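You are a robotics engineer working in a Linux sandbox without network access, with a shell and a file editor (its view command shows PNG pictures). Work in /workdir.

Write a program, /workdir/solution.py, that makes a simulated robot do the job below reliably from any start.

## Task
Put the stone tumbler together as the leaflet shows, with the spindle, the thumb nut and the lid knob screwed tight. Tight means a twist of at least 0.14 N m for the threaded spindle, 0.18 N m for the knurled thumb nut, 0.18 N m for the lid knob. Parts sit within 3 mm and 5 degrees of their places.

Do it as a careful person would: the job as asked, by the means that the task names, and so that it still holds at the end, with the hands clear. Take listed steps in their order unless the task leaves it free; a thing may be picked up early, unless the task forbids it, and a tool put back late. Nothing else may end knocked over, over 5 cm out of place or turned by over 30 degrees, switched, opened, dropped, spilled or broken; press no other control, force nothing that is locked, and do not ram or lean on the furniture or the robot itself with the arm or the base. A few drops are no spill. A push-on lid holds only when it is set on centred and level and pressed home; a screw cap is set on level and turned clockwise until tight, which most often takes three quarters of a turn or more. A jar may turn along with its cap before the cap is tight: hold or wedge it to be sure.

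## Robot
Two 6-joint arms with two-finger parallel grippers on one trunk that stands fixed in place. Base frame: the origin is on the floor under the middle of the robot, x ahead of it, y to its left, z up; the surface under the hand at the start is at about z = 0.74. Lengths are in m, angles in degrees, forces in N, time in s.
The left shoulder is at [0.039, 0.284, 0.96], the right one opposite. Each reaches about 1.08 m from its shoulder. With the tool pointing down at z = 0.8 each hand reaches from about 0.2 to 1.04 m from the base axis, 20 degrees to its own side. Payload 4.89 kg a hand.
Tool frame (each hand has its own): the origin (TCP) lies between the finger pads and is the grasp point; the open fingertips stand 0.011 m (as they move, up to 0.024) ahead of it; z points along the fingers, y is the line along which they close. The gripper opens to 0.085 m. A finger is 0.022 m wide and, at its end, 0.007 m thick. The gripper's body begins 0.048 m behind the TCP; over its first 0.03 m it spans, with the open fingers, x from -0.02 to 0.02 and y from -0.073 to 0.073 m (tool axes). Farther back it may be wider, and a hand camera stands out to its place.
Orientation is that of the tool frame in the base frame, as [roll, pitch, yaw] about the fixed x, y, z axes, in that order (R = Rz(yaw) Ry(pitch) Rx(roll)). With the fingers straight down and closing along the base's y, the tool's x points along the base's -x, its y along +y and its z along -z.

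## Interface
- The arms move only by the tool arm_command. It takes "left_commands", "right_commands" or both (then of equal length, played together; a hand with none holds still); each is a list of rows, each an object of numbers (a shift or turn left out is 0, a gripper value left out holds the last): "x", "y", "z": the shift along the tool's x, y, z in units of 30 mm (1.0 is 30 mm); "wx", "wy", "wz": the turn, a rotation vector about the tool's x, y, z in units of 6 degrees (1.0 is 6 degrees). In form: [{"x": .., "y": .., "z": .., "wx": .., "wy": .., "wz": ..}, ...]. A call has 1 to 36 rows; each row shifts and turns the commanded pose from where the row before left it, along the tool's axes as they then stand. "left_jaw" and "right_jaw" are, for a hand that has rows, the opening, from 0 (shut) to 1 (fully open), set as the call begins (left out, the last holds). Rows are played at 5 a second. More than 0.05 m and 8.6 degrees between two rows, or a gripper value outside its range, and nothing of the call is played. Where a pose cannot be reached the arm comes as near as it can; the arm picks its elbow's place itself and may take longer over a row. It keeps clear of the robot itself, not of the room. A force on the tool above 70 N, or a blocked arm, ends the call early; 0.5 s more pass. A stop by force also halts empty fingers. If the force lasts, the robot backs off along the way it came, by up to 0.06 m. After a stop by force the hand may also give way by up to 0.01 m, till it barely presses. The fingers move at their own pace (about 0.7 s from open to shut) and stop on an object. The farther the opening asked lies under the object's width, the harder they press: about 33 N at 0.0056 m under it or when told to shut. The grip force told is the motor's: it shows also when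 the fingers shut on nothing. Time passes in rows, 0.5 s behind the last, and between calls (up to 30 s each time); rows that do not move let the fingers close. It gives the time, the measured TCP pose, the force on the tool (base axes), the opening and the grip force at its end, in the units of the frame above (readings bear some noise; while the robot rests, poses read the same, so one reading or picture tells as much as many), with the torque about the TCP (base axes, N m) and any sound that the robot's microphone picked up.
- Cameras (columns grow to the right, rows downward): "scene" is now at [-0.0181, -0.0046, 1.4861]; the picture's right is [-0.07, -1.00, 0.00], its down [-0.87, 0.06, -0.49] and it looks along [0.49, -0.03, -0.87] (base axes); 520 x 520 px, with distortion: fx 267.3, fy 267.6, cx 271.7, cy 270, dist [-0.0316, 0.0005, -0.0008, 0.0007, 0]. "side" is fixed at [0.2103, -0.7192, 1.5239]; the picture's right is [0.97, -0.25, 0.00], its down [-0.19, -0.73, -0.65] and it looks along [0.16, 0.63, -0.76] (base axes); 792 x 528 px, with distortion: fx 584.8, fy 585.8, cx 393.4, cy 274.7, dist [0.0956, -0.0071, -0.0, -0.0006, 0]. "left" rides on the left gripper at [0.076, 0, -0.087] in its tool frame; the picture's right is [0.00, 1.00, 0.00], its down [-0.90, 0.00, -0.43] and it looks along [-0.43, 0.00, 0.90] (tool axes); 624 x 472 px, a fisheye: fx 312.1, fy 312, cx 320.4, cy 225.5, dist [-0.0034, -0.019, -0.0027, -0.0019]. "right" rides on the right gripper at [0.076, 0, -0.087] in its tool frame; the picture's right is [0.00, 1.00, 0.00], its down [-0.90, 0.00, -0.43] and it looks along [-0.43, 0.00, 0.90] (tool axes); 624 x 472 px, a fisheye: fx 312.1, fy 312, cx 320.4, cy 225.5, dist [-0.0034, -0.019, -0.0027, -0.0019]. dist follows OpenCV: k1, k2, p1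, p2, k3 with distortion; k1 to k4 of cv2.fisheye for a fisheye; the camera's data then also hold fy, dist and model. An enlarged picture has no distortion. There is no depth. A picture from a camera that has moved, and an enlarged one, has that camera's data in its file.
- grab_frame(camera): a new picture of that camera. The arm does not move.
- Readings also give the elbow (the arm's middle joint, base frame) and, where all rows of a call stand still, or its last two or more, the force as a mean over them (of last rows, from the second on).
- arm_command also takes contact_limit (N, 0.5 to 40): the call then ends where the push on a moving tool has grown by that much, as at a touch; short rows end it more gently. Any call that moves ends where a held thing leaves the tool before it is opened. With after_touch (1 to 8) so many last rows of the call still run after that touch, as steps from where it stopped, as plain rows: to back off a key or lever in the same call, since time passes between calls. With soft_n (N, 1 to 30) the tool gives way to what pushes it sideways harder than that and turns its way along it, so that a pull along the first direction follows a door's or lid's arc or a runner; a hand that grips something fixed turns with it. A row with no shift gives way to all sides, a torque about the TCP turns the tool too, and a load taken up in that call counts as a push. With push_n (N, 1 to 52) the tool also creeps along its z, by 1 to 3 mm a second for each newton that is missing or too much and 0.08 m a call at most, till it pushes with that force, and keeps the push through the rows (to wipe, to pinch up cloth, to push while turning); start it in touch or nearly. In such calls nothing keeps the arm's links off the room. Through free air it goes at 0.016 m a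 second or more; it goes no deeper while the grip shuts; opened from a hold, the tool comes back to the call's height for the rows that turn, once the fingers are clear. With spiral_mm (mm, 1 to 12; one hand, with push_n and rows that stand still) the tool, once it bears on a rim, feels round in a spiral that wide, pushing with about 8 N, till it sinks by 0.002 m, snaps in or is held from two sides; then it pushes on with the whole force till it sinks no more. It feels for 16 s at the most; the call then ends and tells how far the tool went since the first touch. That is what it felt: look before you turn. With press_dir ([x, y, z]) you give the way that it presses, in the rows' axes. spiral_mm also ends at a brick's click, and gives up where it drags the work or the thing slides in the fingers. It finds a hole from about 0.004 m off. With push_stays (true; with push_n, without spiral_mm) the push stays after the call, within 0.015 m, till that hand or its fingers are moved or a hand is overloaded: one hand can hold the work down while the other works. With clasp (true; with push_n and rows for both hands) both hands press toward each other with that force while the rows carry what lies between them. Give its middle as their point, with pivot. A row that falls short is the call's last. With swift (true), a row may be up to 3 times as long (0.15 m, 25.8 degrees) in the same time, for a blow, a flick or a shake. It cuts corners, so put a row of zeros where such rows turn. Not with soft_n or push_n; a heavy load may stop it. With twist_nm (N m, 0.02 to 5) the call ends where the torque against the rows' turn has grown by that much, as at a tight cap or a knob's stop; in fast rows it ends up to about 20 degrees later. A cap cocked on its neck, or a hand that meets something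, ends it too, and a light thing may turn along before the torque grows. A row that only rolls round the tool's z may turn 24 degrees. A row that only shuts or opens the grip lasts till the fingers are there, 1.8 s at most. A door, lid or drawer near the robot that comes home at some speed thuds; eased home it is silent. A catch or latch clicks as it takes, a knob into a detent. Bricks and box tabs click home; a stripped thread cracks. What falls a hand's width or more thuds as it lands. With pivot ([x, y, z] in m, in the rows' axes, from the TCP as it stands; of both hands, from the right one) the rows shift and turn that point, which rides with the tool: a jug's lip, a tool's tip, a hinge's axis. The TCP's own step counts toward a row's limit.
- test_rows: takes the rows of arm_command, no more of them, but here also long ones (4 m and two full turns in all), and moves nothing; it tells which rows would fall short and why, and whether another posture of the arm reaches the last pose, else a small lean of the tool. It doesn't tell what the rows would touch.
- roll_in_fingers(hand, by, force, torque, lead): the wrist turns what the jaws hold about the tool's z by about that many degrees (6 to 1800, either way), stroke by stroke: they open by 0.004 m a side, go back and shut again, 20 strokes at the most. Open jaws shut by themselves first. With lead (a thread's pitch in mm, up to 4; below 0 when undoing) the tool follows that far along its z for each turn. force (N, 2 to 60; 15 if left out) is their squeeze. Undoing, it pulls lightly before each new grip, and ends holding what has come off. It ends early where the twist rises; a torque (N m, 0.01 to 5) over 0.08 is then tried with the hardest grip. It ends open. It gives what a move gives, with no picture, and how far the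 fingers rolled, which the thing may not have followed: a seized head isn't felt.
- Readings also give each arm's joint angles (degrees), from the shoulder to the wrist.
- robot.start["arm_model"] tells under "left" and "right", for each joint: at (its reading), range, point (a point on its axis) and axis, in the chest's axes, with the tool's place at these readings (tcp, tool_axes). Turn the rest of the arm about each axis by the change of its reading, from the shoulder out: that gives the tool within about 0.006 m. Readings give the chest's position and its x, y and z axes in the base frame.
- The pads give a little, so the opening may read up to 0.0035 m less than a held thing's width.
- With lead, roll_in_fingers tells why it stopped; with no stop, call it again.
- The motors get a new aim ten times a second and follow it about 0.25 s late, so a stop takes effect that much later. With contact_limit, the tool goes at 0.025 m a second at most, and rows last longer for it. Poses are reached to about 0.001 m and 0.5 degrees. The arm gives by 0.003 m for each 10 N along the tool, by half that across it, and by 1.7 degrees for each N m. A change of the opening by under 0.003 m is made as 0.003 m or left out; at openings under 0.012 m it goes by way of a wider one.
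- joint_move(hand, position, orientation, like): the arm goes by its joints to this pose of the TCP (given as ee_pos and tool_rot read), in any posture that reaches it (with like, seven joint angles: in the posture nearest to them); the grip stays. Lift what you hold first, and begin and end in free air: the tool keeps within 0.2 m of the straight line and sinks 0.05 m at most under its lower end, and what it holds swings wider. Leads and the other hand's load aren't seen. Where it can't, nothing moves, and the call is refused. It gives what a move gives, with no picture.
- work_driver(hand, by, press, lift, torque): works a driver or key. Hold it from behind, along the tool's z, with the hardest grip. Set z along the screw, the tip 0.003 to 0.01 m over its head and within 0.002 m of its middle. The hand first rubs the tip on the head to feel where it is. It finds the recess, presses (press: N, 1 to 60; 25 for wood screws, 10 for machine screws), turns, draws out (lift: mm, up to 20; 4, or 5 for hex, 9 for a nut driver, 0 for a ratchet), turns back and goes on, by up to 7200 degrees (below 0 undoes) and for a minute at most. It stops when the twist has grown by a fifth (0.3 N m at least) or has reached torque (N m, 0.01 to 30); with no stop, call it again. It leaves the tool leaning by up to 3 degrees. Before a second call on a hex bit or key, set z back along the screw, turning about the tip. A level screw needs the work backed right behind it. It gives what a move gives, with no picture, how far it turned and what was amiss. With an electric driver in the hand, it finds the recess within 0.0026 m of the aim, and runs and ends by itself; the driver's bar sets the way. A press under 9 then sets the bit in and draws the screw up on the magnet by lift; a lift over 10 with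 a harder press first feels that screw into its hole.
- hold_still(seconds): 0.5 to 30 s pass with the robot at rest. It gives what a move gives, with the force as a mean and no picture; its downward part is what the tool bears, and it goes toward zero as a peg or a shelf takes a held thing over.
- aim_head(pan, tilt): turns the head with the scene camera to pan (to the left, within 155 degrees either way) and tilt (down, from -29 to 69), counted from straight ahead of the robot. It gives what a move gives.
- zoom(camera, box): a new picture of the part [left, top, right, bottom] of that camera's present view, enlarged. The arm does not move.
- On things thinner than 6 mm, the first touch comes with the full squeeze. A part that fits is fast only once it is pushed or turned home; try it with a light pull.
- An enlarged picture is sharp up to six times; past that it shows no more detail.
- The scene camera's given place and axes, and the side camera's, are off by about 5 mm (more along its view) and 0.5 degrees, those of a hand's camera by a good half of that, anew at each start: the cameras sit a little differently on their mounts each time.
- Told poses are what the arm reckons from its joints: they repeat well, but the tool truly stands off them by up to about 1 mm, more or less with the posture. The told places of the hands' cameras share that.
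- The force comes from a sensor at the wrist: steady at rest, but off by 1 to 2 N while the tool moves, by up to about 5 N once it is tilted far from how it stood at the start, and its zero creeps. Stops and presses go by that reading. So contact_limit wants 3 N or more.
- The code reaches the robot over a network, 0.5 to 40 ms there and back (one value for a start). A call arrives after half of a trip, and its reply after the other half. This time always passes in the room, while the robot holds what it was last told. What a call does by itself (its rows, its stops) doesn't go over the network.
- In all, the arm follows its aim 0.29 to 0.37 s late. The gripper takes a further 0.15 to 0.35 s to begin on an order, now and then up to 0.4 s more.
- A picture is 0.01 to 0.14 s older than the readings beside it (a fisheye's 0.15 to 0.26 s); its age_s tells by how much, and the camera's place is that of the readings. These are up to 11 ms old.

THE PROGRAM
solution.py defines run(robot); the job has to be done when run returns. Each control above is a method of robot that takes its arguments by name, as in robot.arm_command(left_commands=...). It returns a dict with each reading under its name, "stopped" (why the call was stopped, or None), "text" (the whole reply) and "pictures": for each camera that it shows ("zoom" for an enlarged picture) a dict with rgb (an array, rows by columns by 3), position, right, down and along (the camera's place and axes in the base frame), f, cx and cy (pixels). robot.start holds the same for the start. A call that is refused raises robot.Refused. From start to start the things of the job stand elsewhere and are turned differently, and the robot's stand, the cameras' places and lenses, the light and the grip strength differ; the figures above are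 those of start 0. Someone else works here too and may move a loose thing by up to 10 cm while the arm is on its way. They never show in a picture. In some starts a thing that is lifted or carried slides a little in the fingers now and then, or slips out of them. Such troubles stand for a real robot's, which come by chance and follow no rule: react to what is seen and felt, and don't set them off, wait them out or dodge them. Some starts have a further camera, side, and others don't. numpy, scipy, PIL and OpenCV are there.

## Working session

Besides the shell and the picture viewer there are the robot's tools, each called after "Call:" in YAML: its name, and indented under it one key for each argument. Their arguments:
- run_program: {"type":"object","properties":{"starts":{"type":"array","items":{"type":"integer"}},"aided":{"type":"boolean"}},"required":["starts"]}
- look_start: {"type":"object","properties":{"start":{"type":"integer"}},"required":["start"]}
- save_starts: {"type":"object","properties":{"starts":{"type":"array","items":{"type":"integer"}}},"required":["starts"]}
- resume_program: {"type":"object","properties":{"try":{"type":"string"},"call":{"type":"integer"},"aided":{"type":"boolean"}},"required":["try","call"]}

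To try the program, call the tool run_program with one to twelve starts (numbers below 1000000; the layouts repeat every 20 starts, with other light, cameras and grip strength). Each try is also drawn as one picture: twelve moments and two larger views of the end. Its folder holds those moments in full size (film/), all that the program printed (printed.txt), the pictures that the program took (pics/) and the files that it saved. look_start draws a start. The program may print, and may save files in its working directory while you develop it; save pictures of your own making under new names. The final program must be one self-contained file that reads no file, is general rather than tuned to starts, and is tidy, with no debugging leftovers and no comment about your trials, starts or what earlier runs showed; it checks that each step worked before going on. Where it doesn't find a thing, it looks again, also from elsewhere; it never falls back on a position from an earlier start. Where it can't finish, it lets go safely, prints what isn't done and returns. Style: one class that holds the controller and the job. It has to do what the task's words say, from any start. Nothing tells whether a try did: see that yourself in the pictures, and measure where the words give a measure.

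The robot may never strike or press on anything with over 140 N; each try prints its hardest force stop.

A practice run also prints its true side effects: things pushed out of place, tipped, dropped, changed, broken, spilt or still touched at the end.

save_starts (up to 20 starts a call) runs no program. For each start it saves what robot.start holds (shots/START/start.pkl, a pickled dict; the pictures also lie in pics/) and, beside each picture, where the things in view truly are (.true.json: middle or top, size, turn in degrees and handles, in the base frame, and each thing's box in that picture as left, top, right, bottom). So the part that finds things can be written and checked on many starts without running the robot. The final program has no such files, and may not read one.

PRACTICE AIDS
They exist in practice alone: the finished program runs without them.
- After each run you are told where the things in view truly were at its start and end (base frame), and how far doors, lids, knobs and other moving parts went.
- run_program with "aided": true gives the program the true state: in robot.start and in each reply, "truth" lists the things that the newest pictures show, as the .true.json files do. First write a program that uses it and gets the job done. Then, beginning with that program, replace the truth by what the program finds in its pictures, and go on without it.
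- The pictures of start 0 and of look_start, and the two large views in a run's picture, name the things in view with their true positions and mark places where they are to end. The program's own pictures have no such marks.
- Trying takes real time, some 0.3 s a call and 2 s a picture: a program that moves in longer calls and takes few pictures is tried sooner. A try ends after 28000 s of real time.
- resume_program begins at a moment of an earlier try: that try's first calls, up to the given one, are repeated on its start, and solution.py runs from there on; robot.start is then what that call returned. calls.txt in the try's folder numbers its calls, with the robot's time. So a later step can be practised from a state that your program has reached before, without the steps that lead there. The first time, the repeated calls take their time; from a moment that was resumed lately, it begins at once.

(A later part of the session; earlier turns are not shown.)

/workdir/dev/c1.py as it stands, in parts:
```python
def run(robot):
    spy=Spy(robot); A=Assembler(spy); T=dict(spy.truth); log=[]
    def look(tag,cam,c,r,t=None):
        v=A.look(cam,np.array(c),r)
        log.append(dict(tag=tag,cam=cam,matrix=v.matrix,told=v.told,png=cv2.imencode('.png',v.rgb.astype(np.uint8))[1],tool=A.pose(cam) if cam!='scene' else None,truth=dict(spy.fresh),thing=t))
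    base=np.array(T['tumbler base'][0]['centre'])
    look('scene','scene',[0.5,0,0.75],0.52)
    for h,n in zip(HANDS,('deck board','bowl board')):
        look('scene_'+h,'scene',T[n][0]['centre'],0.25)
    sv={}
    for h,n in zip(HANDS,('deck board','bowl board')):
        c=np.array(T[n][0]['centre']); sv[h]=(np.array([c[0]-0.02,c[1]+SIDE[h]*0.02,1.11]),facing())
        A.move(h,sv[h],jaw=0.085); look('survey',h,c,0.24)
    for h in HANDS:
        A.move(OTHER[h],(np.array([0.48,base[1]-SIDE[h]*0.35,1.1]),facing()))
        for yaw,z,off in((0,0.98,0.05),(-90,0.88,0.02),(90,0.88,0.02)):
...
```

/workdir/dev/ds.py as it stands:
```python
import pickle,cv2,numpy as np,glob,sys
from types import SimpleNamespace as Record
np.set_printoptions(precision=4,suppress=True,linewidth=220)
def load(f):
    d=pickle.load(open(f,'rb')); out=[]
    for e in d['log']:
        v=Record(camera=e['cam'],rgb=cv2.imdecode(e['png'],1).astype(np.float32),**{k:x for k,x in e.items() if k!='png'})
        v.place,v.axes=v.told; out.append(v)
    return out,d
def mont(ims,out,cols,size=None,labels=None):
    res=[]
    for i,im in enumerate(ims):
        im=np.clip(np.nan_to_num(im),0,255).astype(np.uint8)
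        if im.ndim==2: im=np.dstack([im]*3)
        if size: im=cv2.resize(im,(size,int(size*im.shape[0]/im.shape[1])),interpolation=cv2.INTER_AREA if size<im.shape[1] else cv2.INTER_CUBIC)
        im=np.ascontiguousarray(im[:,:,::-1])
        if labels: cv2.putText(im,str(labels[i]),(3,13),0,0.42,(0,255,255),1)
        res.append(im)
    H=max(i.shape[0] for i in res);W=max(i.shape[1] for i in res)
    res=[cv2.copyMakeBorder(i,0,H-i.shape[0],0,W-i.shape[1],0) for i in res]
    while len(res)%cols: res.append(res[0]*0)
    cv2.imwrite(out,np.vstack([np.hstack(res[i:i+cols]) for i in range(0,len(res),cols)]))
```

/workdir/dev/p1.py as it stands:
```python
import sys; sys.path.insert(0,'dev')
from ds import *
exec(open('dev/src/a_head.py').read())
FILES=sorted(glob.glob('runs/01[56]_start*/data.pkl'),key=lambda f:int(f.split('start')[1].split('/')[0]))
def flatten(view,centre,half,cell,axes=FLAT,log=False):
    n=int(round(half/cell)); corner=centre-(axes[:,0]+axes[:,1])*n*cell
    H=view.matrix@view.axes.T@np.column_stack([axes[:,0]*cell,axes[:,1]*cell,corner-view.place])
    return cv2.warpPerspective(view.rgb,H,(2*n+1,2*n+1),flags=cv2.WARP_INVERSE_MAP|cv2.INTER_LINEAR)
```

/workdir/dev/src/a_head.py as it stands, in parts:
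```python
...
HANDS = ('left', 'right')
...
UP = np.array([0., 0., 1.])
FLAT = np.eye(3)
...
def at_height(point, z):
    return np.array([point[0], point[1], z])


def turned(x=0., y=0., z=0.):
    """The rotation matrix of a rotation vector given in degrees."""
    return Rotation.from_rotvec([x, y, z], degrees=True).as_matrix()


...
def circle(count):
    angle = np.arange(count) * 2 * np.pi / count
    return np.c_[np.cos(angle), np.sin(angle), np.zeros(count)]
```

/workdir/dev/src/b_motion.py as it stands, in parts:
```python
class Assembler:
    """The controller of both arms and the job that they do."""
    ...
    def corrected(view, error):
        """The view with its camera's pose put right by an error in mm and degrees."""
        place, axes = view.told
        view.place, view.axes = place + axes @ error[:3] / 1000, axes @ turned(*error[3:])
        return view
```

View /workdir/my/m1.png

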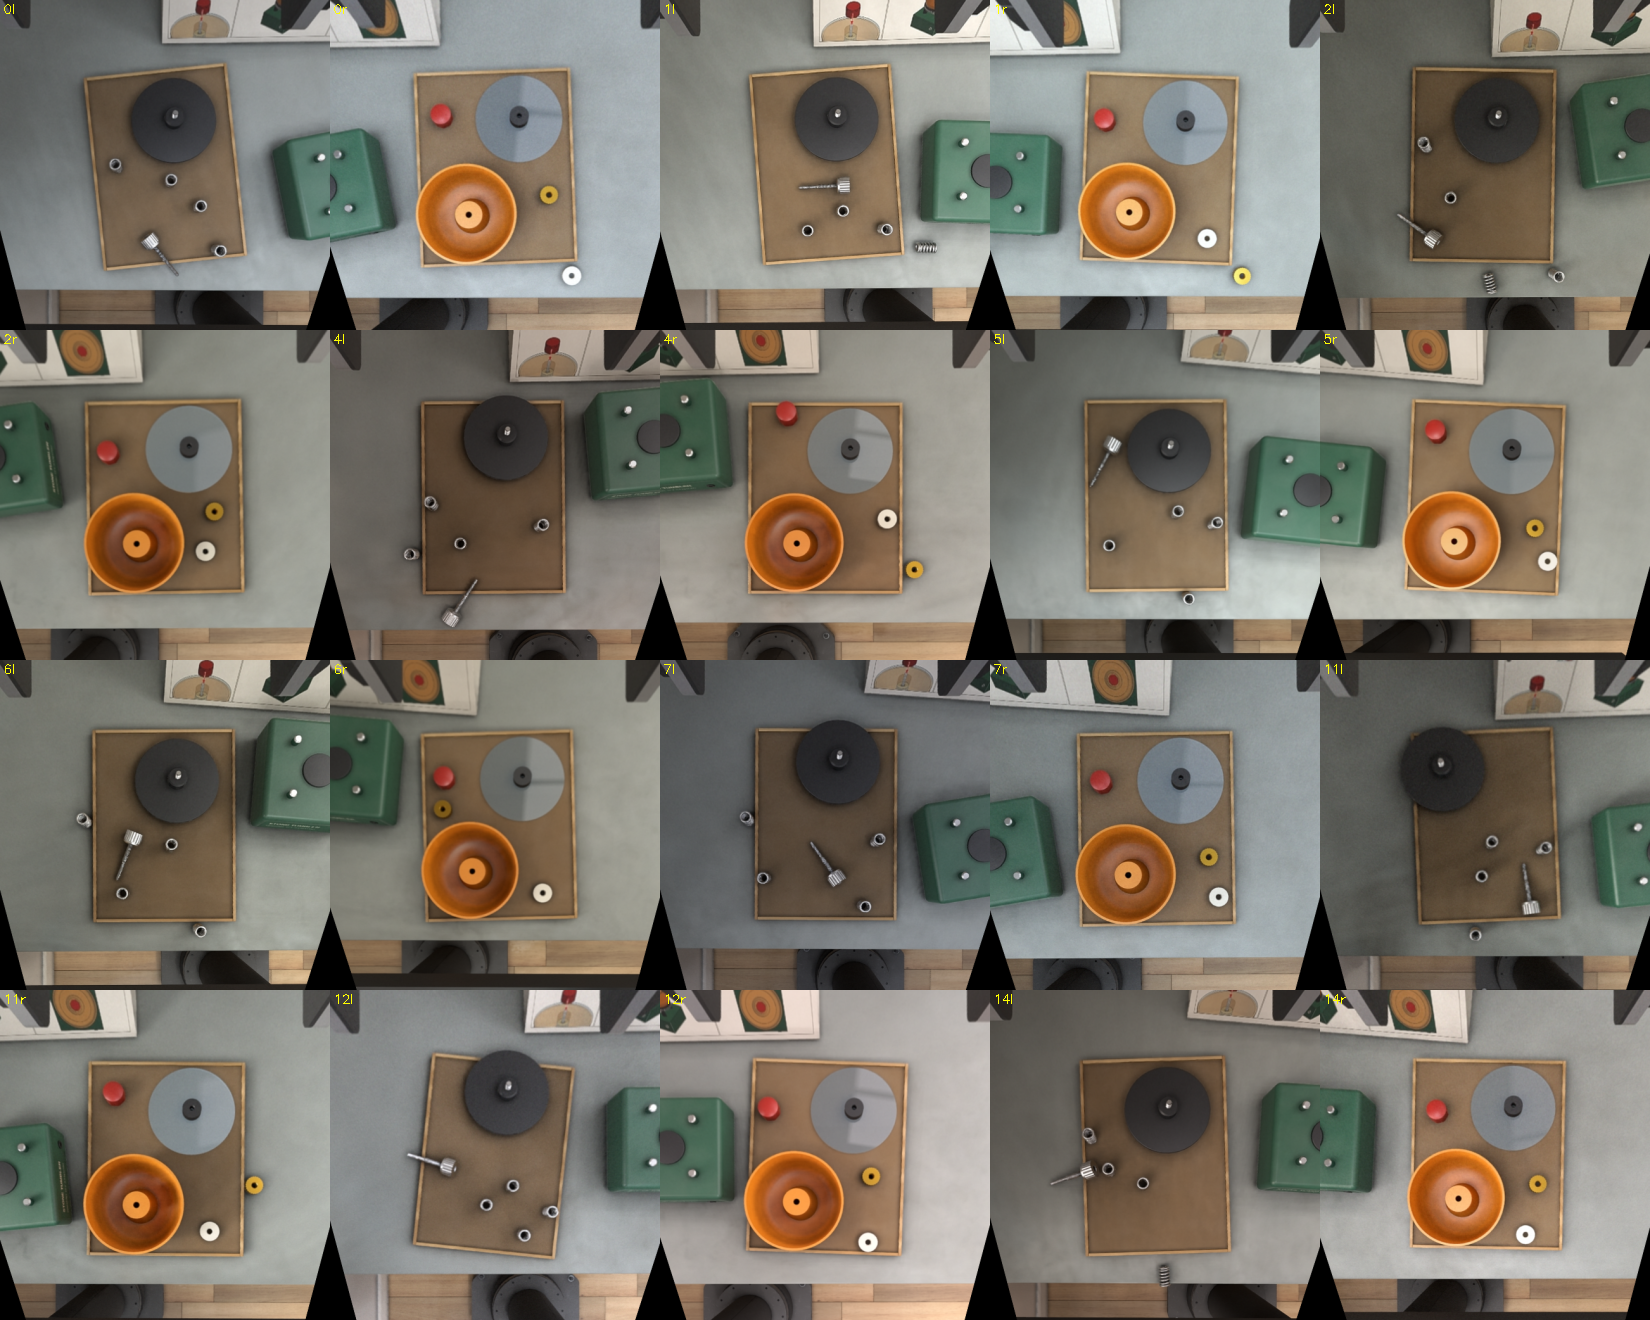

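```bash
cd /workdir; python3 - <<'E'
exec(open('dev/p1.py').read())
ims=[];L=[]
for f in FILES[::2]:
    V,d=load(f); b=d['T']['tumbler base'][0]
    for v in V:
        if v.tag=='calib' and v.cam=='right':
            for k in range(4):
                c=at_height(b['centre'],0.811)+turned(z=b['yaw']+90*k)@[0.038,0.038,0]
                ims.append(flatten(v,c,0.012,0.0002))
mont(ims,'my/m1.png',12,121)
ims=[]
for f in FILES:
    V,d=load(f)
    for v in V:
        if v.tag=='over' and 'spring' in v.thing['name']:
            t=v.thing; ims.append(flatten(v,at_height(t['centre'],t['foot_top_z'][1]-0.001 if t['tilt']==0 else 0.75),0.024,0.0003))
mont(ims,'my/m2.png',10,161)
a=cv2.imread('my/m1.png');b=cv2.imread('my/m2.png')
cv2.imwrite('my/m1.png',np.vstack([cv2.copyMakeBorder(a,0,0,0,b.shape[1]-a.shape[1],0),b]))
E
```

```text
(no output)
```

View /workdir/my/m1.png

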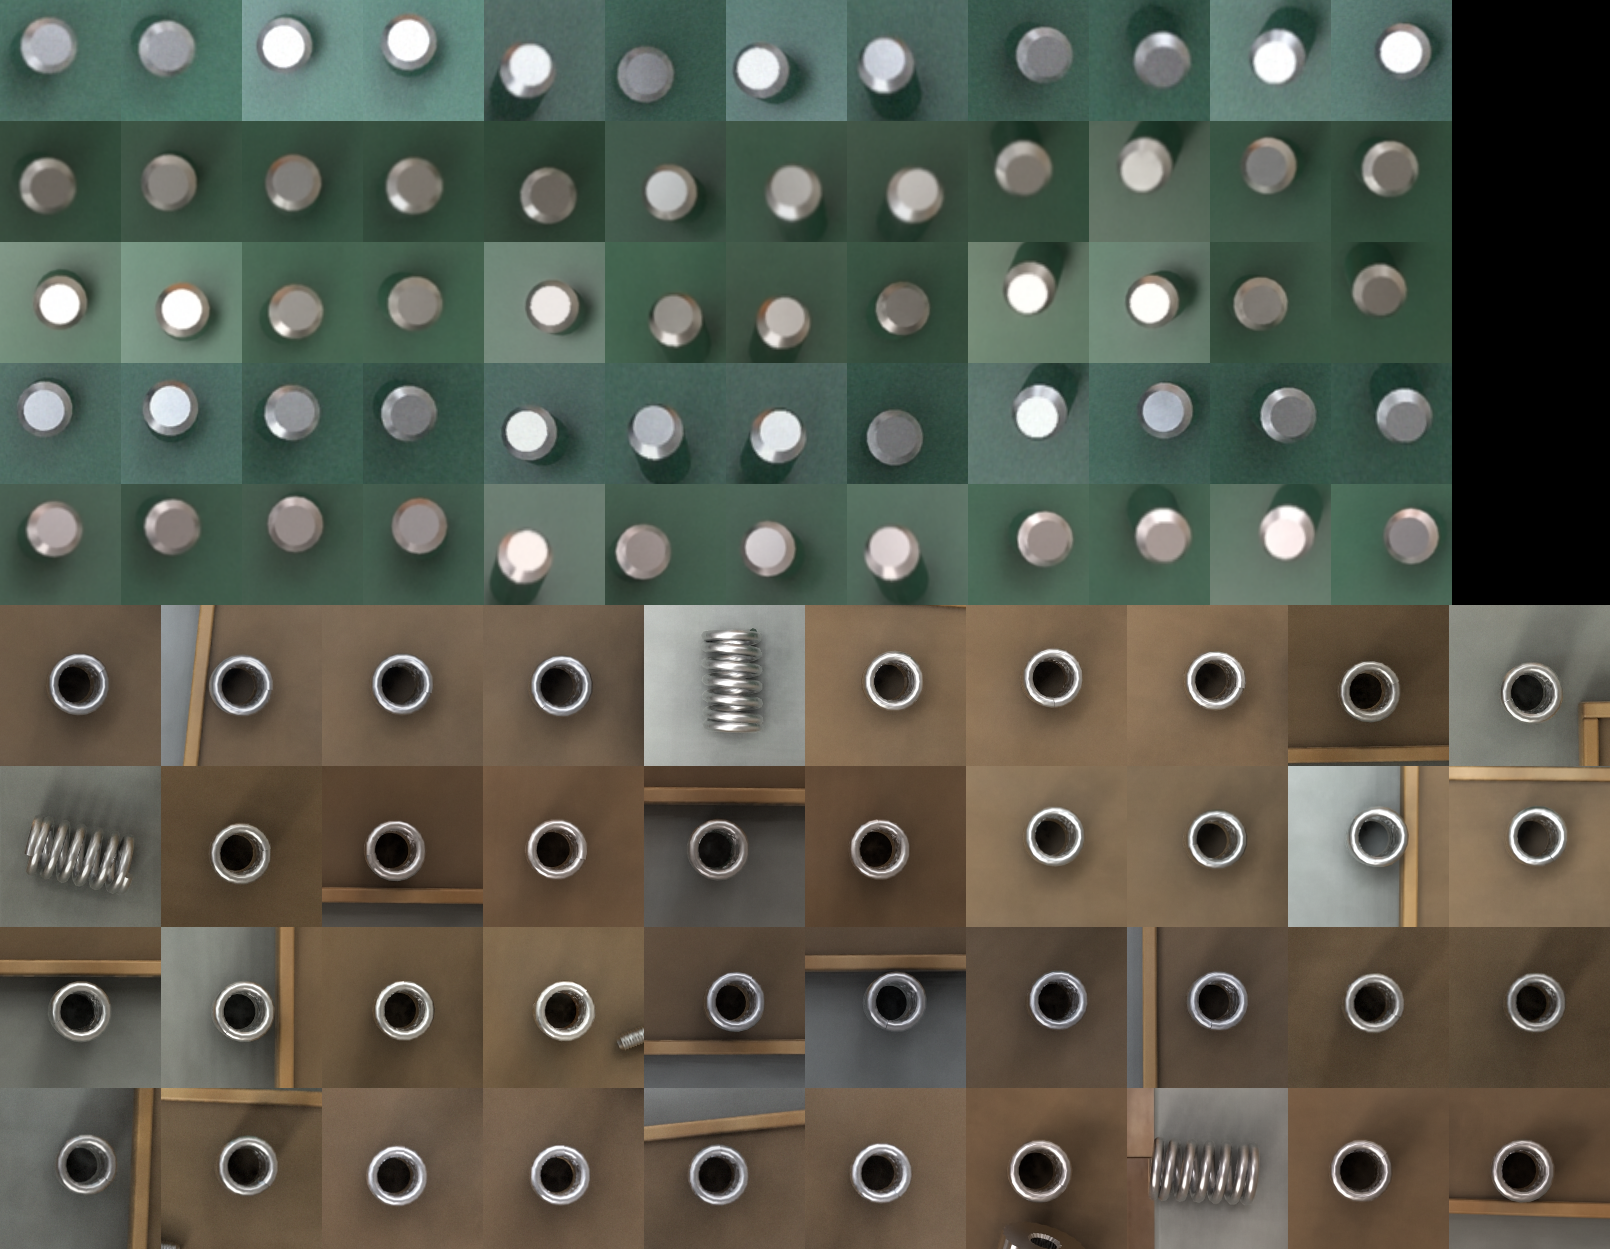

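```bash
cd /workdir; cat > dev/src/c_see.py <<'E'
    @staticmethod
    def sample(view, points, mix=COLOURS):
        """Log colours at points in space, mixed into channels, and which points are in the picture."""
        pixels = (points - view.place) @ view.axes @ view.matrix.T
        pixels = (pixels[..., :2] / np.maximum(pixels[..., 2:], 1e-6)).astype(np.float32)
        rgb = cv2.remap(view.rgb, pixels[..., 0], pixels[..., 1], cv2.INTER_LINEAR,
                        borderMode=cv2.BORDER_REPLICATE)
        inside = np.all((pixels > 1) & (pixels < np.array(view.rgb.shape[1::-1]) - 2), axis=-1)
        return np.log(rgb + 20) @ np.float32(mix).T, inside

    def sheet(self, view, centre, half, cell, axes=FLAT, mix=COLOURS):
        """The view redrawn on a plane, with columns along the plane's x and rows along its y."""
        x, y = grid(half, cell)
        points = centre + x[..., None] * axes[:, 0] + y[..., None] * axes[:, 1]
        image, inside = self.sample(view, points, mix)
        return Record(image=image, inside=inside, points=points, cell=cell, off=np.hypot(x, y))

    @staticmethod
    def ring_map(sheet, radius):
        """How much of a circle of this radius is drawn round each cell, from -1 to 1."""
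        gy, gx = np.gradient(cv2.GaussianBlur(sheet.image, (0, 0), 1.0).reshape(sheet.image.shape), axis=(0, 1))
        weight = sheet.inside / ((gx * gx + gy * gy).sum(-1) + 0.02 ** 2)
        x, y = grid(radius + 4 * sheet.cell, sheet.cell)
        band = np.exp(-0.5 * ((np.hypot(x, y) - radius) / sheet.cell) ** 2)
        band, twice = band / band.sum(), 2 * np.arctan2(y, x)
        return (spread_over((gx * gx - gy * gy).sum(-1) * weight, band * np.cos(twice))
                + spread_over((2 * gx * gy).sum(-1) * weight, band * np.sin(twice)))

    def trace(self, view, centre, axes, radius, reach, mix=COLOURS):
        """Rays, in the camera's axes, through the strongest edge within reach of a circle."""
        spokes = circle(90) @ axes.T
        offsets = np.linspace(-1.5 * reach, 1.5 * reach, 61)
        strip, inside = self.sample(view, centre + spokes[:, None] * (radius + offsets)[:, None], mix)
        pixel = np.linalg.norm(centre - view.place) / view.matrix[0, 0]
        blur = max(1.0, 1.2 * pixel / (offsets[1] - offsets[0]))
        strip = cv2.GaussianBlur(strip, (0, 0), blur, sigmaY=0.6).reshape(strip.shape)
        slope = np.linalg.norm(np.gradient(strip, axis=1), axis=-1) * blur
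        best = np.argmax(slope * np.exp(-0.5 * (offsets / reach) ** 2), axis=1)
        clear = inside.all(axis=1) & (slope[np.arange(90), best] > 0.012)
        points = centre + spokes * (radius + offsets[best])[:, None]
        return (points[clear] - view.place) @ view.axes

    @staticmethod
    def gaps(view, rays, centre, axes, radius):
        """By how many mm each ray passes outside a circle."""
        rays = rays @ view.axes.T
        hits = view.place + rays * ((centre - view.place) @ axes[:, 2] / (rays @ axes[:, 2]))[:, None]
        return (np.linalg.norm(hits - centre, axis=1) - radius) * 1000

    def fit_rings(self, view, rings, foot, search, axes=FLAT, mix=COLOURS, lift=1e-4):
        """Finds a round thing by its circles, given as (radius, height over its foot).

        It is sought within search of foot; lift is how far it may well be off along its axis.
        Gives its foot and the share of the circles that showed there.
        """
        cell = max(0.0003, max(radius for radius, _ in rings) / 90, search / 110)
        score = 0
        for radius, height in rings:
            sheet = self.sheet(view, foot + axes[:, 2] * height, search + radius + 5 * cell, cell, axes, mix)
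            middle, count = len(sheet.off) // 2, int(search / cell)
            part = (slice(middle - count, middle + count + 1),) * 2
            score = score + self.ring_map(sheet, radius)[part]
        peak = np.argmax(np.where(sheet.off[part] <= search, score, -9))
        start = sheet.points[part].reshape(-1, 3)[peak] - axes[:, 2] * height
        shift = np.zeros(3)
        for reach in (0.0008 + 2 * cell, 0.0008):
            centres = [start + axes @ (shift / 1000 + UP * height) for _, height in rings]
            rays = [self.trace(view, centre, axes, radius, reach, mix)
                    for centre, (radius, _) in zip(centres, rings)]

            def misses(shift):
                return np.concatenate([self.gaps(view, traced, start + axes @ (shift / 1000 + UP * height),
                                                 axes, radius) for traced, (radius, height) in zip(rays, rings)])

            def cost(shift):
                return np.r_[misses(shift), shift * [0.01, 0.01, 0.0002 / lift]]

            shift = least_squares(cost, shift, loss='cauchy', f_scale=0.25).x
        return start + axes @ shift / 1000, np.sum(np.abs(misses(shift)) < 0.35) / (90 * len(rings))

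E
cat > dev/src/a_more.py <<'E'
def grid(half, cell):
    steps = np.arange(-round(half / cell), round(half / cell) + 1) * cell
    return np.meshgrid(steps, steps)


def spread_over(image, kernel):
    return cv2.filter2D(np.float32(image), -1, np.float32(kernel), borderType=cv2.BORDER_CONSTANT)


COLOURS = np.eye(3)
GREEN = np.array([[-1., 1., 0.]])


E
cat > dev/p1.py <<'E'
import sys; sys.path.insert(0,'dev')
from ds import *
exec(''.join(open('dev/src/'+n).read() for n in('a_head.py','a_more.py','b_motion.py','c_see.py')))
FILES=sorted(glob.glob('runs/01[56]_start*/data.pkl'),key=lambda f:int(f.split('start')[1].split('/')[0]))
A=Assembler.__new__(Assembler)
def num(f): return int(f.split('start')[1].split('/')[0])
def show(sh): return np.exp(sh.image)-20
E
cat > /tmp/cal.py <<'E'
exec(open('dev/p1.py').read())
import time
ERR={}
for f in FILES:
    V,d=load(f); b=d['T']['tumbler base'][0]
    for h in HANDS:
        views=[v for v in V if v.tag=='calib' and v.cam==h]; obs=[]; t0=time.time(); Q=[]
        for v in views:
            c,q=A.fit_rings(v,[(0.024,0.001)],at_height(b['centre'],0.8),0.015,mix=GREEN); Q.append(q)
            obs.append((v,-1,A.trace(v,c+UP*0.001,FLAT,0.024,0.001,GREEN)))
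            for k in range(4):
                p,q=A.fit_rings(v,[(0.0055,0.0093)],c+turned(z=b['yaw']+90*k)@[0.038,0.038,0],0.004,mix=GREEN); Q.append(q)
                obs.append((v,k,A.trace(v,p+UP*0.0093,FLAT,0.0055,0.001,GREEN)))
        def res(x,free):
            out=[x[:3]/3*0.3,x[3:6]/0.4*0.3]
            for v in views: A.corrected(v,x[:6])
            c=at_height(b['centre'],0.8)+np.r_[x[6:8]/1000,0]
            g=x[9:] if free else np.zeros(5)
            for v,k,r in obs:
                if k<0: out.append(A.gaps(v,r,c+UP*(0.001+g[0]/1000),FLAT,0.024+g[1]/1000)*0.5)
                else: out.append(A.gaps(v,r,c+turned(z=b['yaw']+x[8]+90*k)@[0.038+g[4]/1000,0.038+g[4]/1000,0.0093+g[2]/1000],FLAT,0.0055+g[3]/1000)*0.5)
            if free: out.append(g*0.05)
            return np.concatenate(out)
        s=least_squares(res,np.zeros(14),args=(True,),loss='cauchy',f_scale=0.15); s0=least_squares(res,np.zeros(9),args=(False,),loss='cauchy',f_scale=0.15)
        ERR[num(f),h]=s0.x[:6]
        print(num(f),h[0],np.round(s0.x,2),'med %.2f'%(np.median(np.abs(s0.fun))*2),'minQ %.2f'%min(Q),'| free',np.round(s.x[9:],2),np.round(s.x[:3],1),'%.1fs'%(time.time()-t0))
pickle.dump(ERR,open('/tmp/err.pkl','wb'))
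E
python3 /tmp/cal.py
```

```text
0 l [-0.23 -1.63  3.48  0.1   0.39 -0.79 -1.06  0.78  1.1 ] med 0.13 minQ 0.93 | free [ 3.53 -0.1   2.41  0.09  0.12] [-0.4 -0.6  0.8] 0.3s
0 r [ 3.1   0.14  4.39 -0.06  0.03  0.16 -0.85  0.49  0.25] med 0.13 minQ 0.96 | free [ 5.39 -0.17  4.28  0.11 -0.02] [3.  2.2 0.6] 0.3s
1 l [ 1.25 -1.35 -4.    0.05  0.02  0.52 -0.46 -0.46 -0.2 ] med 0.08 minQ 0.88 | free [ 0.05 -0.09 -1.08  0.03 -0.01] [ 1.3 -1.7 -3. ] 0.3s
1 r [ 3.12  3.33 -7.05 -0.23  0.61 -0.96 -0.06 -0.63  0.83] med 0.13 minQ 0.91 | free [-1.42 -0.12 -2.52  0.1  -0.03] [ 3.2  2.4 -4.7] 0.3s
2 l [-1.85 -0.45  2.81  0.23 -0.06  0.07  0.03 -0.01  0.37] med 0.10 minQ 1.00 | free [1.99 0.11 1.18 0.12 0.13] [-1.7 -0.1  1. ] 0.3s
2 r [-0.96  2.22  3.1   0.2   0.02  0.    0.26 -0.27  0.47] med 0.20 minQ 1.00 | free [1.63 0.05 0.75 0.25 0.04] [-0.6  2.5  1.9] 0.3s
4 l [-0.5   1.24  1.7  -0.05  0.05 -0.43 -0.21  0.41  0.43] med 0.11 minQ 1.00 | free [1.25 0.07 0.32 0.12 0.06] [-0.4  1.3  1. ] 0.3s
4 r [-0.51  1.91 -2.05 -0.14  0.18 -0.29 -0.38  0.08  0.26] med 0.16 minQ 1.00 | free [-1.62  0.11 -2.42  0.19  0.1 ] [-0.4  0.8 -0.6] 0.3s
5 l [ 3.21 -2.7  -2.59 -0.2  -0.04 -0.12 -0.12  0.19 -0.09] med 0.14 minQ 0.96 | free [-0.26 -0.24 -1.58  0.09 -0.04] [ 3.4 -3.2 -1. ] 0.3s
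5 r [-0.68  1.26 -3.73 -0.1  -0.07  0.37 -0.15  0.51 -0.27] med 0.13 minQ 0.98 | free [-1.92 -0.14 -3.03  0.1  -0.  ] [-0.7  0.1 -1. ] 0.2s
6 l [-1.04 -0.54 -0.83  0.05 -0.05 -0.04 -0.08 -0.39  0.33] med 0.10 minQ 1.00 | free [ 0.32  0.03 -0.57  0.1   0.02] [-1.  -0.8 -0.5] 0.3s
6 r [ 2.65  2.48 -9.23  0.13  0.37 -0.21  0.13 -0.41  0.33] med 0.20 minQ 1.00 | free [-0.88  0.03 -2.03  0.24 -0.05] [ 2.9  1.8 -7.7] 0.3s
7 l [ 1.93 -1.34 -3.46  0.13  0.12 -0.35  0.95 -0.61  0.55] med 0.09 minQ 0.94 | free [-0.15 -0.02 -1.1   0.07 -0.02] [ 2.  -1.8 -2.4] 0.2s
7 r [ 2.69  0.23  3.32 -0.3  -0.06  0.12  0.29  0.09  0.49] med 0.10 minQ 0.98 | free [ 1.32 -0.05  0.3   0.08  0.01] [2.8 0.4 3. ] 0.3s
11 l [ 0.47 -1.61 -2.29 -0.12  0.3  -0.08 -0.14  0.48  0.24] med 0.19 minQ 0.99 | free [-0.48 -0.03 -1.41  0.21 -0.09] [ 0.6 -2.  -0.9] 0.3s
11 r [-0.45  2.41  5.63 -0.05  0.56 -0.73 -0.07  0.47  0.68] med 0.15 minQ 1.00 | free [ 0.57 -0.02 -0.25  0.14 -0.09] [-0.4  2.4  6.1] 0.3s
12 l [-1.31  2.37  1.25  0.28 -0.22  0.52  0.28  0.28 -0.08] med 0.17 minQ 1.00 | free [ 1.2  -0.02  0.1   0.19  0.03] [-1.1  2.4  0.8] 0.3s
12 r [ 3.35  1.21  0.79  0.11  0.08 -0.11 -0.23 -0.05  0.58] med 0.17 minQ 1.00 | free [ 0.57  0.05 -0.33  0.19  0.06] [3.4 1.1 0.6] 0.2s
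14 l [-0.56 -0.98  8.62  0.02  0.01 -0.15  0.4  -0.17 -0.32] med 0.11 minQ 1.00 | free [ 1.73 -0.11  0.61  0.1   0.01] [-0.5 -0.7  8. ] 0.3s
14 r [ 1.97  0.53 -8.63  0.23  0.08  0.2  -0.18 -0.08 -0.32] med 0.13 minQ 1.00 | free [-0.2  -0.08 -1.31  0.12 -0.01] [ 2.2  0.1 -7.5] 0.3s
```

```bash
cd /workdir; sed -i 's/(0.024,0.001)/(0.024,0.0015)/; s/c+UP\*0.001,/c+UP*0.0015,/; s/(0.001+g\[0\]/(0.0015+g[0]/; s/0.0093/0.0086/g; s/0.0055/0.0056/g' /tmp/cal.py; python3 /tmp/cal.py > /tmp/o.txt; cat > /tmp/dims.py <<'E'
exec(open('dev/p1.py').read())
ERR=pickle.load(open('/tmp/err.pkl','rb'))
M={'washer':[(0.015,0.009),(0.0045,0.009)],'nut':[(0.0135,0.012),(0.0045,0.012)],'knob':[(0.0155,0.018)],'lid':[(0.069,0.003),(0.015,0.016),(0.004,0.016)],
 'bowl':[(0.068,0.069),(0.0635,0.069),(0.019,0.0465),(0.0045,0.0465)],'deck':[(0.066,0.016),(0.015,0.03),(0.004,0.043)],'spring':[(0.0087,0.0305),(0.0059,0.0305)]}
R={}
for f in FILES:
    V,d=load(f)
    for v in V:
        if v.cam!='scene': A.corrected(v,ERR[num(f),v.cam])
    for a,b in zip(V,V[1:]):
        if a.tag!='over': continue
        t=a.thing; name=t['name'].split()[-1]
        if name not in M or t['tilt']: continue
        tt=[x for x in a.truth.get(t['name'],[]) if np.linalg.norm(np.subtract(x['centre'],t['centre']))<0.003]
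        if not tt: print('moved',num(f),name,a.truth.get(t['name'])); continue
        foot=at_height(t['centre'],t['foot_top_z'][0])
        for i,(r,h) in enumerate(M[name]):
            cs=[A.fit_rings(v,M[name][:1] if name!='spring' else M[name],foot,0.004)[0] for v in(a,b)]
            rays=[A.trace(v,c+UP*h,FLAT,r,0.001) for v,c in zip((a,b),cs)]
            def res(x): return np.concatenate([A.gaps(v,ry,foot+[x[0]/1e3,x[1]/1e3,h+x[2]/1e3],FLAT,r+x[3]/1e3) for v,ry in zip((a,b),rays)]+[x*0.01])
            s=least_squares(res,np.zeros(4),loss='cauchy',f_scale=0.2)
            rr=np.median(A.gaps(a,rays[0],cs[0]+UP*h,FLAT,r))
            R.setdefault((name,r,h),[]).append(np.r_[(cs[0]-foot)[:2]*1000,(cs[1]-cs[0])[:2]*1000,s.x[2:],rr,np.mean(np.abs(s.fun)<0.3)])
for k,v in R.items():
    v=np.array(v); print(k,'over-true xy, near-over xy, dh, dr, dr_over, inl\n   med',np.round(np.median(v,0),2),'sd',np.round(v.std(0),2))
E
python3 /tmp/dims.py
```

```text
('spring', 0.0087, 0.0305) over-true xy, near-over xy, dh, dr, dr_over, inl
   med [-0.06  0.08 -1.34 -0.05 -3.26  0.2  -0.05  0.75] sd [0.51 0.34 0.84 0.43 1.98 0.18 0.04 0.11]
('spring', 0.0059, 0.0305) over-true xy, near-over xy, dh, dr, dr_over, inl
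   med [-0.06  0.08 -1.34 -0.05 -3.23  0.38  0.15  0.67] sd [0.51 0.34 0.84 0.43 1.86 0.14 0.09 0.06]
('deck', 0.066, 0.016) over-true xy, near-over xy, dh, dr, dr_over, inl
   med [-0.02  0.11  0.11  0.09 -2.25 -0.11 -0.01  0.93] sd [0.55 0.33 0.23 0.28 0.38 0.15 0.01 0.07]
('deck', 0.015, 0.03) over-true xy, near-over xy, dh, dr, dr_over, inl
   med [-0.02  0.11  0.11  0.09 -1.88  0.    0.05  0.69] sd [0.55 0.33 0.23 0.28 0.8  0.04 0.1  0.06]
('deck', 0.004, 0.043) over-true xy, near-over xy, dh, dr, dr_over, inl
   med [-0.02  0.11  0.11  0.09 -1.24  0.15  0.15  0.73] sd [0.55 0.33 0.23 0.28 0.7  0.11 0.17 0.06]
('bowl', 0.068, 0.069) over-true xy, near-over xy, dh, dr, dr_over, inl
   med [-0.31 -0.26 -0.23  0.2  -1.1   0.25 -0.    0.97] sd [0.37 0.64 0.11 0.39 0.25 0.11 0.   0.14]
('bowl', 0.0635, 0.069) over-true xy, near-over xy, dh, dr, dr_over, inl
   med [-0.31 -0.26 -0.23  0.2  -0.97  1.12  0.87  1.  ] sd [0.37 0.64 0.11 0.39 0.25 0.07 0.04 0.14]
('bowl', 0.019, 0.0465) over-true xy, near-over xy, dh, dr, dr_over, inl
   med [-0.31 -0.26 -0.23  0.2  -1.44  0.57  0.5   1.  ] sd [0.37 0.64 0.11 0.39 0.3  0.03 0.01 0.13]
('bowl', 0.0045, 0.0465) over-true xy, near-over xy, dh, dr, dr_over, inl
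   med [-0.31 -0.26 -0.23  0.2  -0.85 -0.03 -0.09  1.  ] sd [0.37 0.64 0.11 0.39 0.32 0.04 0.06 0.12]
('washer', 0.015, 0.009) over-true xy, near-over xy, dh, dr, dr_over, inl
   med [ 0.05 -0.07 -0.18  0.18 -0.44  0.05  0.01  0.99] sd [0.27 0.64 0.2  0.44 0.83 0.06 0.02 0.15]
('washer', 0.0045, 0.009) over-true xy, near-over xy, dh, dr, dr_over, inl
   med [ 0.05 -0.07 -0.18  0.18 -1.29 -0.03 -0.1   0.95] sd [0.27 0.64 0.2  0.44 0.89 0.07 0.02 0.14]
('nut', 0.0135, 0.012) over-true xy, near-over xy, dh, dr, dr_over, inl
   med [-0.37 -0.03 -0.87  0.04 -0.5   0.2   0.    0.89] sd [0.41 0.68 0.21 0.46 0.63 0.05 0.02 0.14]
('nut', 0.0045, 0.012) over-true xy, near-over xy, dh, dr, dr_over, inl
   med [-0.37 -0.03 -0.87  0.04 -2.17 -0.06 -0.35  0.69] sd [0.41 0.68 0.21 0.46 1.07 0.41 0.45 0.06]
('lid', 0.069, 0.003) over-true xy, near-over xy, dh, dr, dr_over, inl
   med [-0.24 -0.28 -0.06  0.26 -0.44  0.06 -0.    1.  ] sd [0.34 0.61 0.21 0.45 0.83 0.24 0.01 0.13]
('lid', 0.015, 0.016) over-true xy, near-over xy, dh, dr, dr_over, inl
   med [-0.24 -0.28 -0.06  0.26 -0.69 -0.04 -0.06  0.95] sd [0.34 0.61 0.21 0.45 0.81 0.06 0.03 0.11]
('lid', 0.004, 0.016) over-true xy, near-over xy, dh, dr, dr_over, inl
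   med [-0.24 -0.28 -0.06  0.26 -1.2  -0.19 -0.18  0.86] sd [0.34 0.61 0.21 0.45 0.83 0.08 0.09 0.1 ]
('knob', 0.0155, 0.018) over-true xy, near-over xy, dh, dr, dr_over, inl
   med [-0.03 -0.19 -0.1   0.14 -0.83  0.04 -0.    0.98] sd [0.34 0.45 0.15 0.43 0.4  0.03 0.01 0.15]
```

```bash
cd /workdir; sed -i 's/(0.024,0.0015)/(0.024,0.002)/; s/c+UP\*0.0015,/c+UP*0.002,/; s/(0.0015+g\[0\]/(0.002+g[0]/; s/0.0086/0.0092/g' /tmp/cal.py; python3 /tmp/cal.py > /tmp/o.txt; cat > /tmp/col.py <<'E'
exec(open('dev/p1.py').read())
ERR=pickle.load(open('/tmp/err.pkl','rb'))
TONES=np.array([[1/3,1/3,1/3],[1,-1,0],[0,1,-1]])
M={'washer':(0.006,0.014,0.009),'nut':(0.006,0.0125,0.012),'knob':(0,0.014,0.018),'lid':(0.02,0.066,0.003),'hub':(0.005,0.014,0.016),
 'bowl':(0.02,0.066,0.069),'deck':(0.02,0.064,0.016),'spring':(0.0062,0.0084,0.0305),'base':(0.03,0.045,0.06),'board':(0,0.02,0.009)}
R={}
for f in FILES:
    V,d=load(f)
    for v in V:
        if v.tag not in('survey','over'): continue
        A.corrected(v,ERR[num(f),v.cam])
        if v.tag=='survey':
            bc=np.array(d['T']['deck board' if v.cam=='left' else 'bowl board'][0]['centre'])
            sh=A.sheet(v,at_height(bc,0.75),0.24,0.004,mix=TONES); px=sh.image[sh.inside]
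            grey=px[np.hypot(px[:,1],px[:,2])<0.17]; tab=np.median(grey,0); R.setdefault('table',[]).append(np.r_[tab,len(grey)/len(px),0]); 
            if v.cam=='left': tabs={}
            tabs[v.cam]=tab
            things=[t for ts in d['T'].values() for t in ts if np.linalg.norm(np.subtract(t['centre'],bc)[:2])<0.22 or 'base' in t['name']]
        else: things=[v.thing]; tab=tabs[v.cam]
        for t in things:
            n=t['name'].split()[-1]
            for n in ([n,'hub'] if n=='lid' else [n]):
                if n not in M or t['tilt']: continue
                r0,r1,h=M[n]; s=A.sheet(v,at_height(t['centre'],t['foot_top_z'][0]+h),r1+0.012,0.0005,mix=TONES)
                m=(s.off>=r0)&(s.off<=r1)&s.inside
                if m.sum()<10: continue
                c=np.median(s.image[m],0); o=np.median(s.image[(s.off>r1+0.005)&(s.off<r1+0.012)],0); hole=np.median(s.image[s.off<0.003],0)
                R.setdefault(n+' '+v.tag,[]).append(np.r_[c-tab,c[0]-o[0],hole[0]-c[0]])
for k,v in sorted(R.items()):
    v=np.array(v); print('%-14s'%k,'L,r-g,g-b,L-out,hole-L  min',np.round(v.min(0),2),'max',np.round(v.max(0),2))
E
python3 /tmp/col.py
```

```text
base survey    L,r-g,g-b,L-out,hole-L  min [-0.64 -0.32  0.06 -0.01 -0.26] max [ 0.06 -0.15  0.14  0.02 -0.14]
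board survey   L,r-g,g-b,L-out,hole-L  min [-0.61  0.15  0.14 -0.18 -0.13] max [-0.22  0.21  0.21  0.11  0.02]
bowl over      L,r-g,g-b,L-out,hole-L  min [-0.73  0.56  0.87 -0.32 -1.41] max [-0.52  0.59  0.98 -0.21 -0.96]
bowl survey    L,r-g,g-b,L-out,hole-L  min [-0.7   0.54  0.73 -0.25 -1.29] max [-0.46  0.59  0.85 -0.15  0.63]
deck over      L,r-g,g-b,L-out,hole-L  min [-0.62  0.01 -0.05 -0.25  0.56] max [-0.33  0.02 -0.03 -0.12  0.82]
deck survey    L,r-g,g-b,L-out,hole-L  min [-0.66  0.01 -0.04 -0.3  -0.09] max [-0.57  0.03 -0.03 -0.15  0.54]
hub over       L,r-g,g-b,L-out,hole-L  min [-0.78  0.01 -0.05 -0.86 -1.28] max [-0.45  0.02 -0.04 -0.36 -0.7 ]
hub survey     L,r-g,g-b,L-out,hole-L  min [-0.74  0.01 -0.04 -0.66 -0.82] max [-0.57  0.03 -0.04 -0.37 -0.29]
knob over      L,r-g,g-b,L-out,hole-L  min [-0.6   0.79  0.02 -0.05 -0.07] max [-0.36  0.93  0.05  0.07  0.11]
knob survey    L,r-g,g-b,L-out,hole-L  min [-0.52  0.85  0.04 -0.08 -0.02] max [-0.43  0.94  0.06  0.08  0.01]
lid over       L,r-g,g-b,L-out,hole-L  min [-0.29 -0.06 -0.07  0.08 -2.03] max [ 0.18 -0.02 -0.03  0.45 -1.19]
lid survey     L,r-g,g-b,L-out,hole-L  min [-0.18 -0.03 -0.05  0.12 -0.7 ] max [-0.04 -0.01 -0.03  0.3  -0.42]
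nut over       L,r-g,g-b,L-out,hole-L  min [-0.73  0.19  0.77 -0.43 -1.17] max [-0.04  0.27  0.86  0.3  -0.71]
nut survey     L,r-g,g-b,L-out,hole-L  min [-0.54  0.23  0.82 -0.1  -1.51] max [-0.09  0.27  0.88  0.18 -0.75]
spring over    L,r-g,g-b,L-out,hole-L  min [-0.08  0.01 -0.04  0.2  -1.76] max [ 0.51  0.04 -0.    0.65 -0.95]
spring survey  L,r-g,g-b,L-out,hole-L  min [-0.36  0.01 -0.04 -0.04 -1.82] max [0.6  0.08 0.04 0.79 0.14]
table          L,r-g,g-b,L-out,hole-L  min [ 4.67 -0.05 -0.02  0.59  0.  ] max [5.28 0.03 0.07 0.68 0.  ]
washer over    L,r-g,g-b,L-out,hole-L  min [ 0.16 -0.01  0.    0.42 -1.49] max [ 0.42  0.06  0.04  0.8  -0.92]
washer survey  L,r-g,g-b,L-out,hole-L  min [ 0.29 -0.02 -0.02  0.33 -1.76] max [ 0.43  0.05  0.04  0.85 -0.52]
```

```bash
cd /workdir; cat > /tmp/met.py <<'E'
exec(open('dev/p1.py').read())
ERR=pickle.load(open('/tmp/err.pkl','rb'))
TONES=np.array([[1/3,1/3,1/3],[1,-1,0],[0,1,-1]])
def likeness(im,c,s): return np.exp(-0.5*((im[...,1]-c[0])**2+(im[...,2]-c[1])**2)/s**2)
def metal(sh):
    L=np.ascontiguousarray(sh.image[...,0]); n=int(0.005/sh.cell)|1; k=cv2.getStructuringElement(cv2.MORPH_ELLIPSE,(n,n))
    span=cv2.morphologyEx(L,cv2.MORPH_CLOSE,k)-cv2.morphologyEx(L,cv2.MORPH_OPEN,k)
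    return np.clip((span-0.04)/0.25,0,1)*likeness(cv2.GaussianBlur(sh.image,(0,0),0.001/sh.cell),(0.02,0.02),0.13)*sh.inside
ims=[];ims2=[]
for f in FILES:
    V,d=load(f)
    for v in V:
        if v.cam!='left': continue
        A.corrected(v,ERR[num(f),v.cam])
        if v.tag=='survey' and num(f) in(0,2,4,7,14):
            bc=np.array(d['T']['deck board'][0]['centre'])
            sh=A.sheet(v,at_height(bc,0.757),0.23,0.0007,mix=TONES); ims.append(metal(sh)*255)
        if v.tag=='over' and v.thing['tilt'] and num(f) in(0,2,4,7,14,12,1):
            sh=A.sheet(v,at_height(v.thing['centre'],0.757),0.06,0.0005,mix=TONES); ims2+=[np.exp(A.sheet(v,at_height(v.thing['centre'],0.757),0.06,0.0005).image)-20,metal(sh)*255]
mont(ims,'my/m1.png',5,330);mont(ims2,'my/m2.png',10,165)
a=cv2.imread('my/m1.png');b=cv2.imread('my/m2.png'); cv2.imwrite('my/m1.png',np.vstack([a,b]))
E
python3 /tmp/met.py
```

```text
(no output)
```

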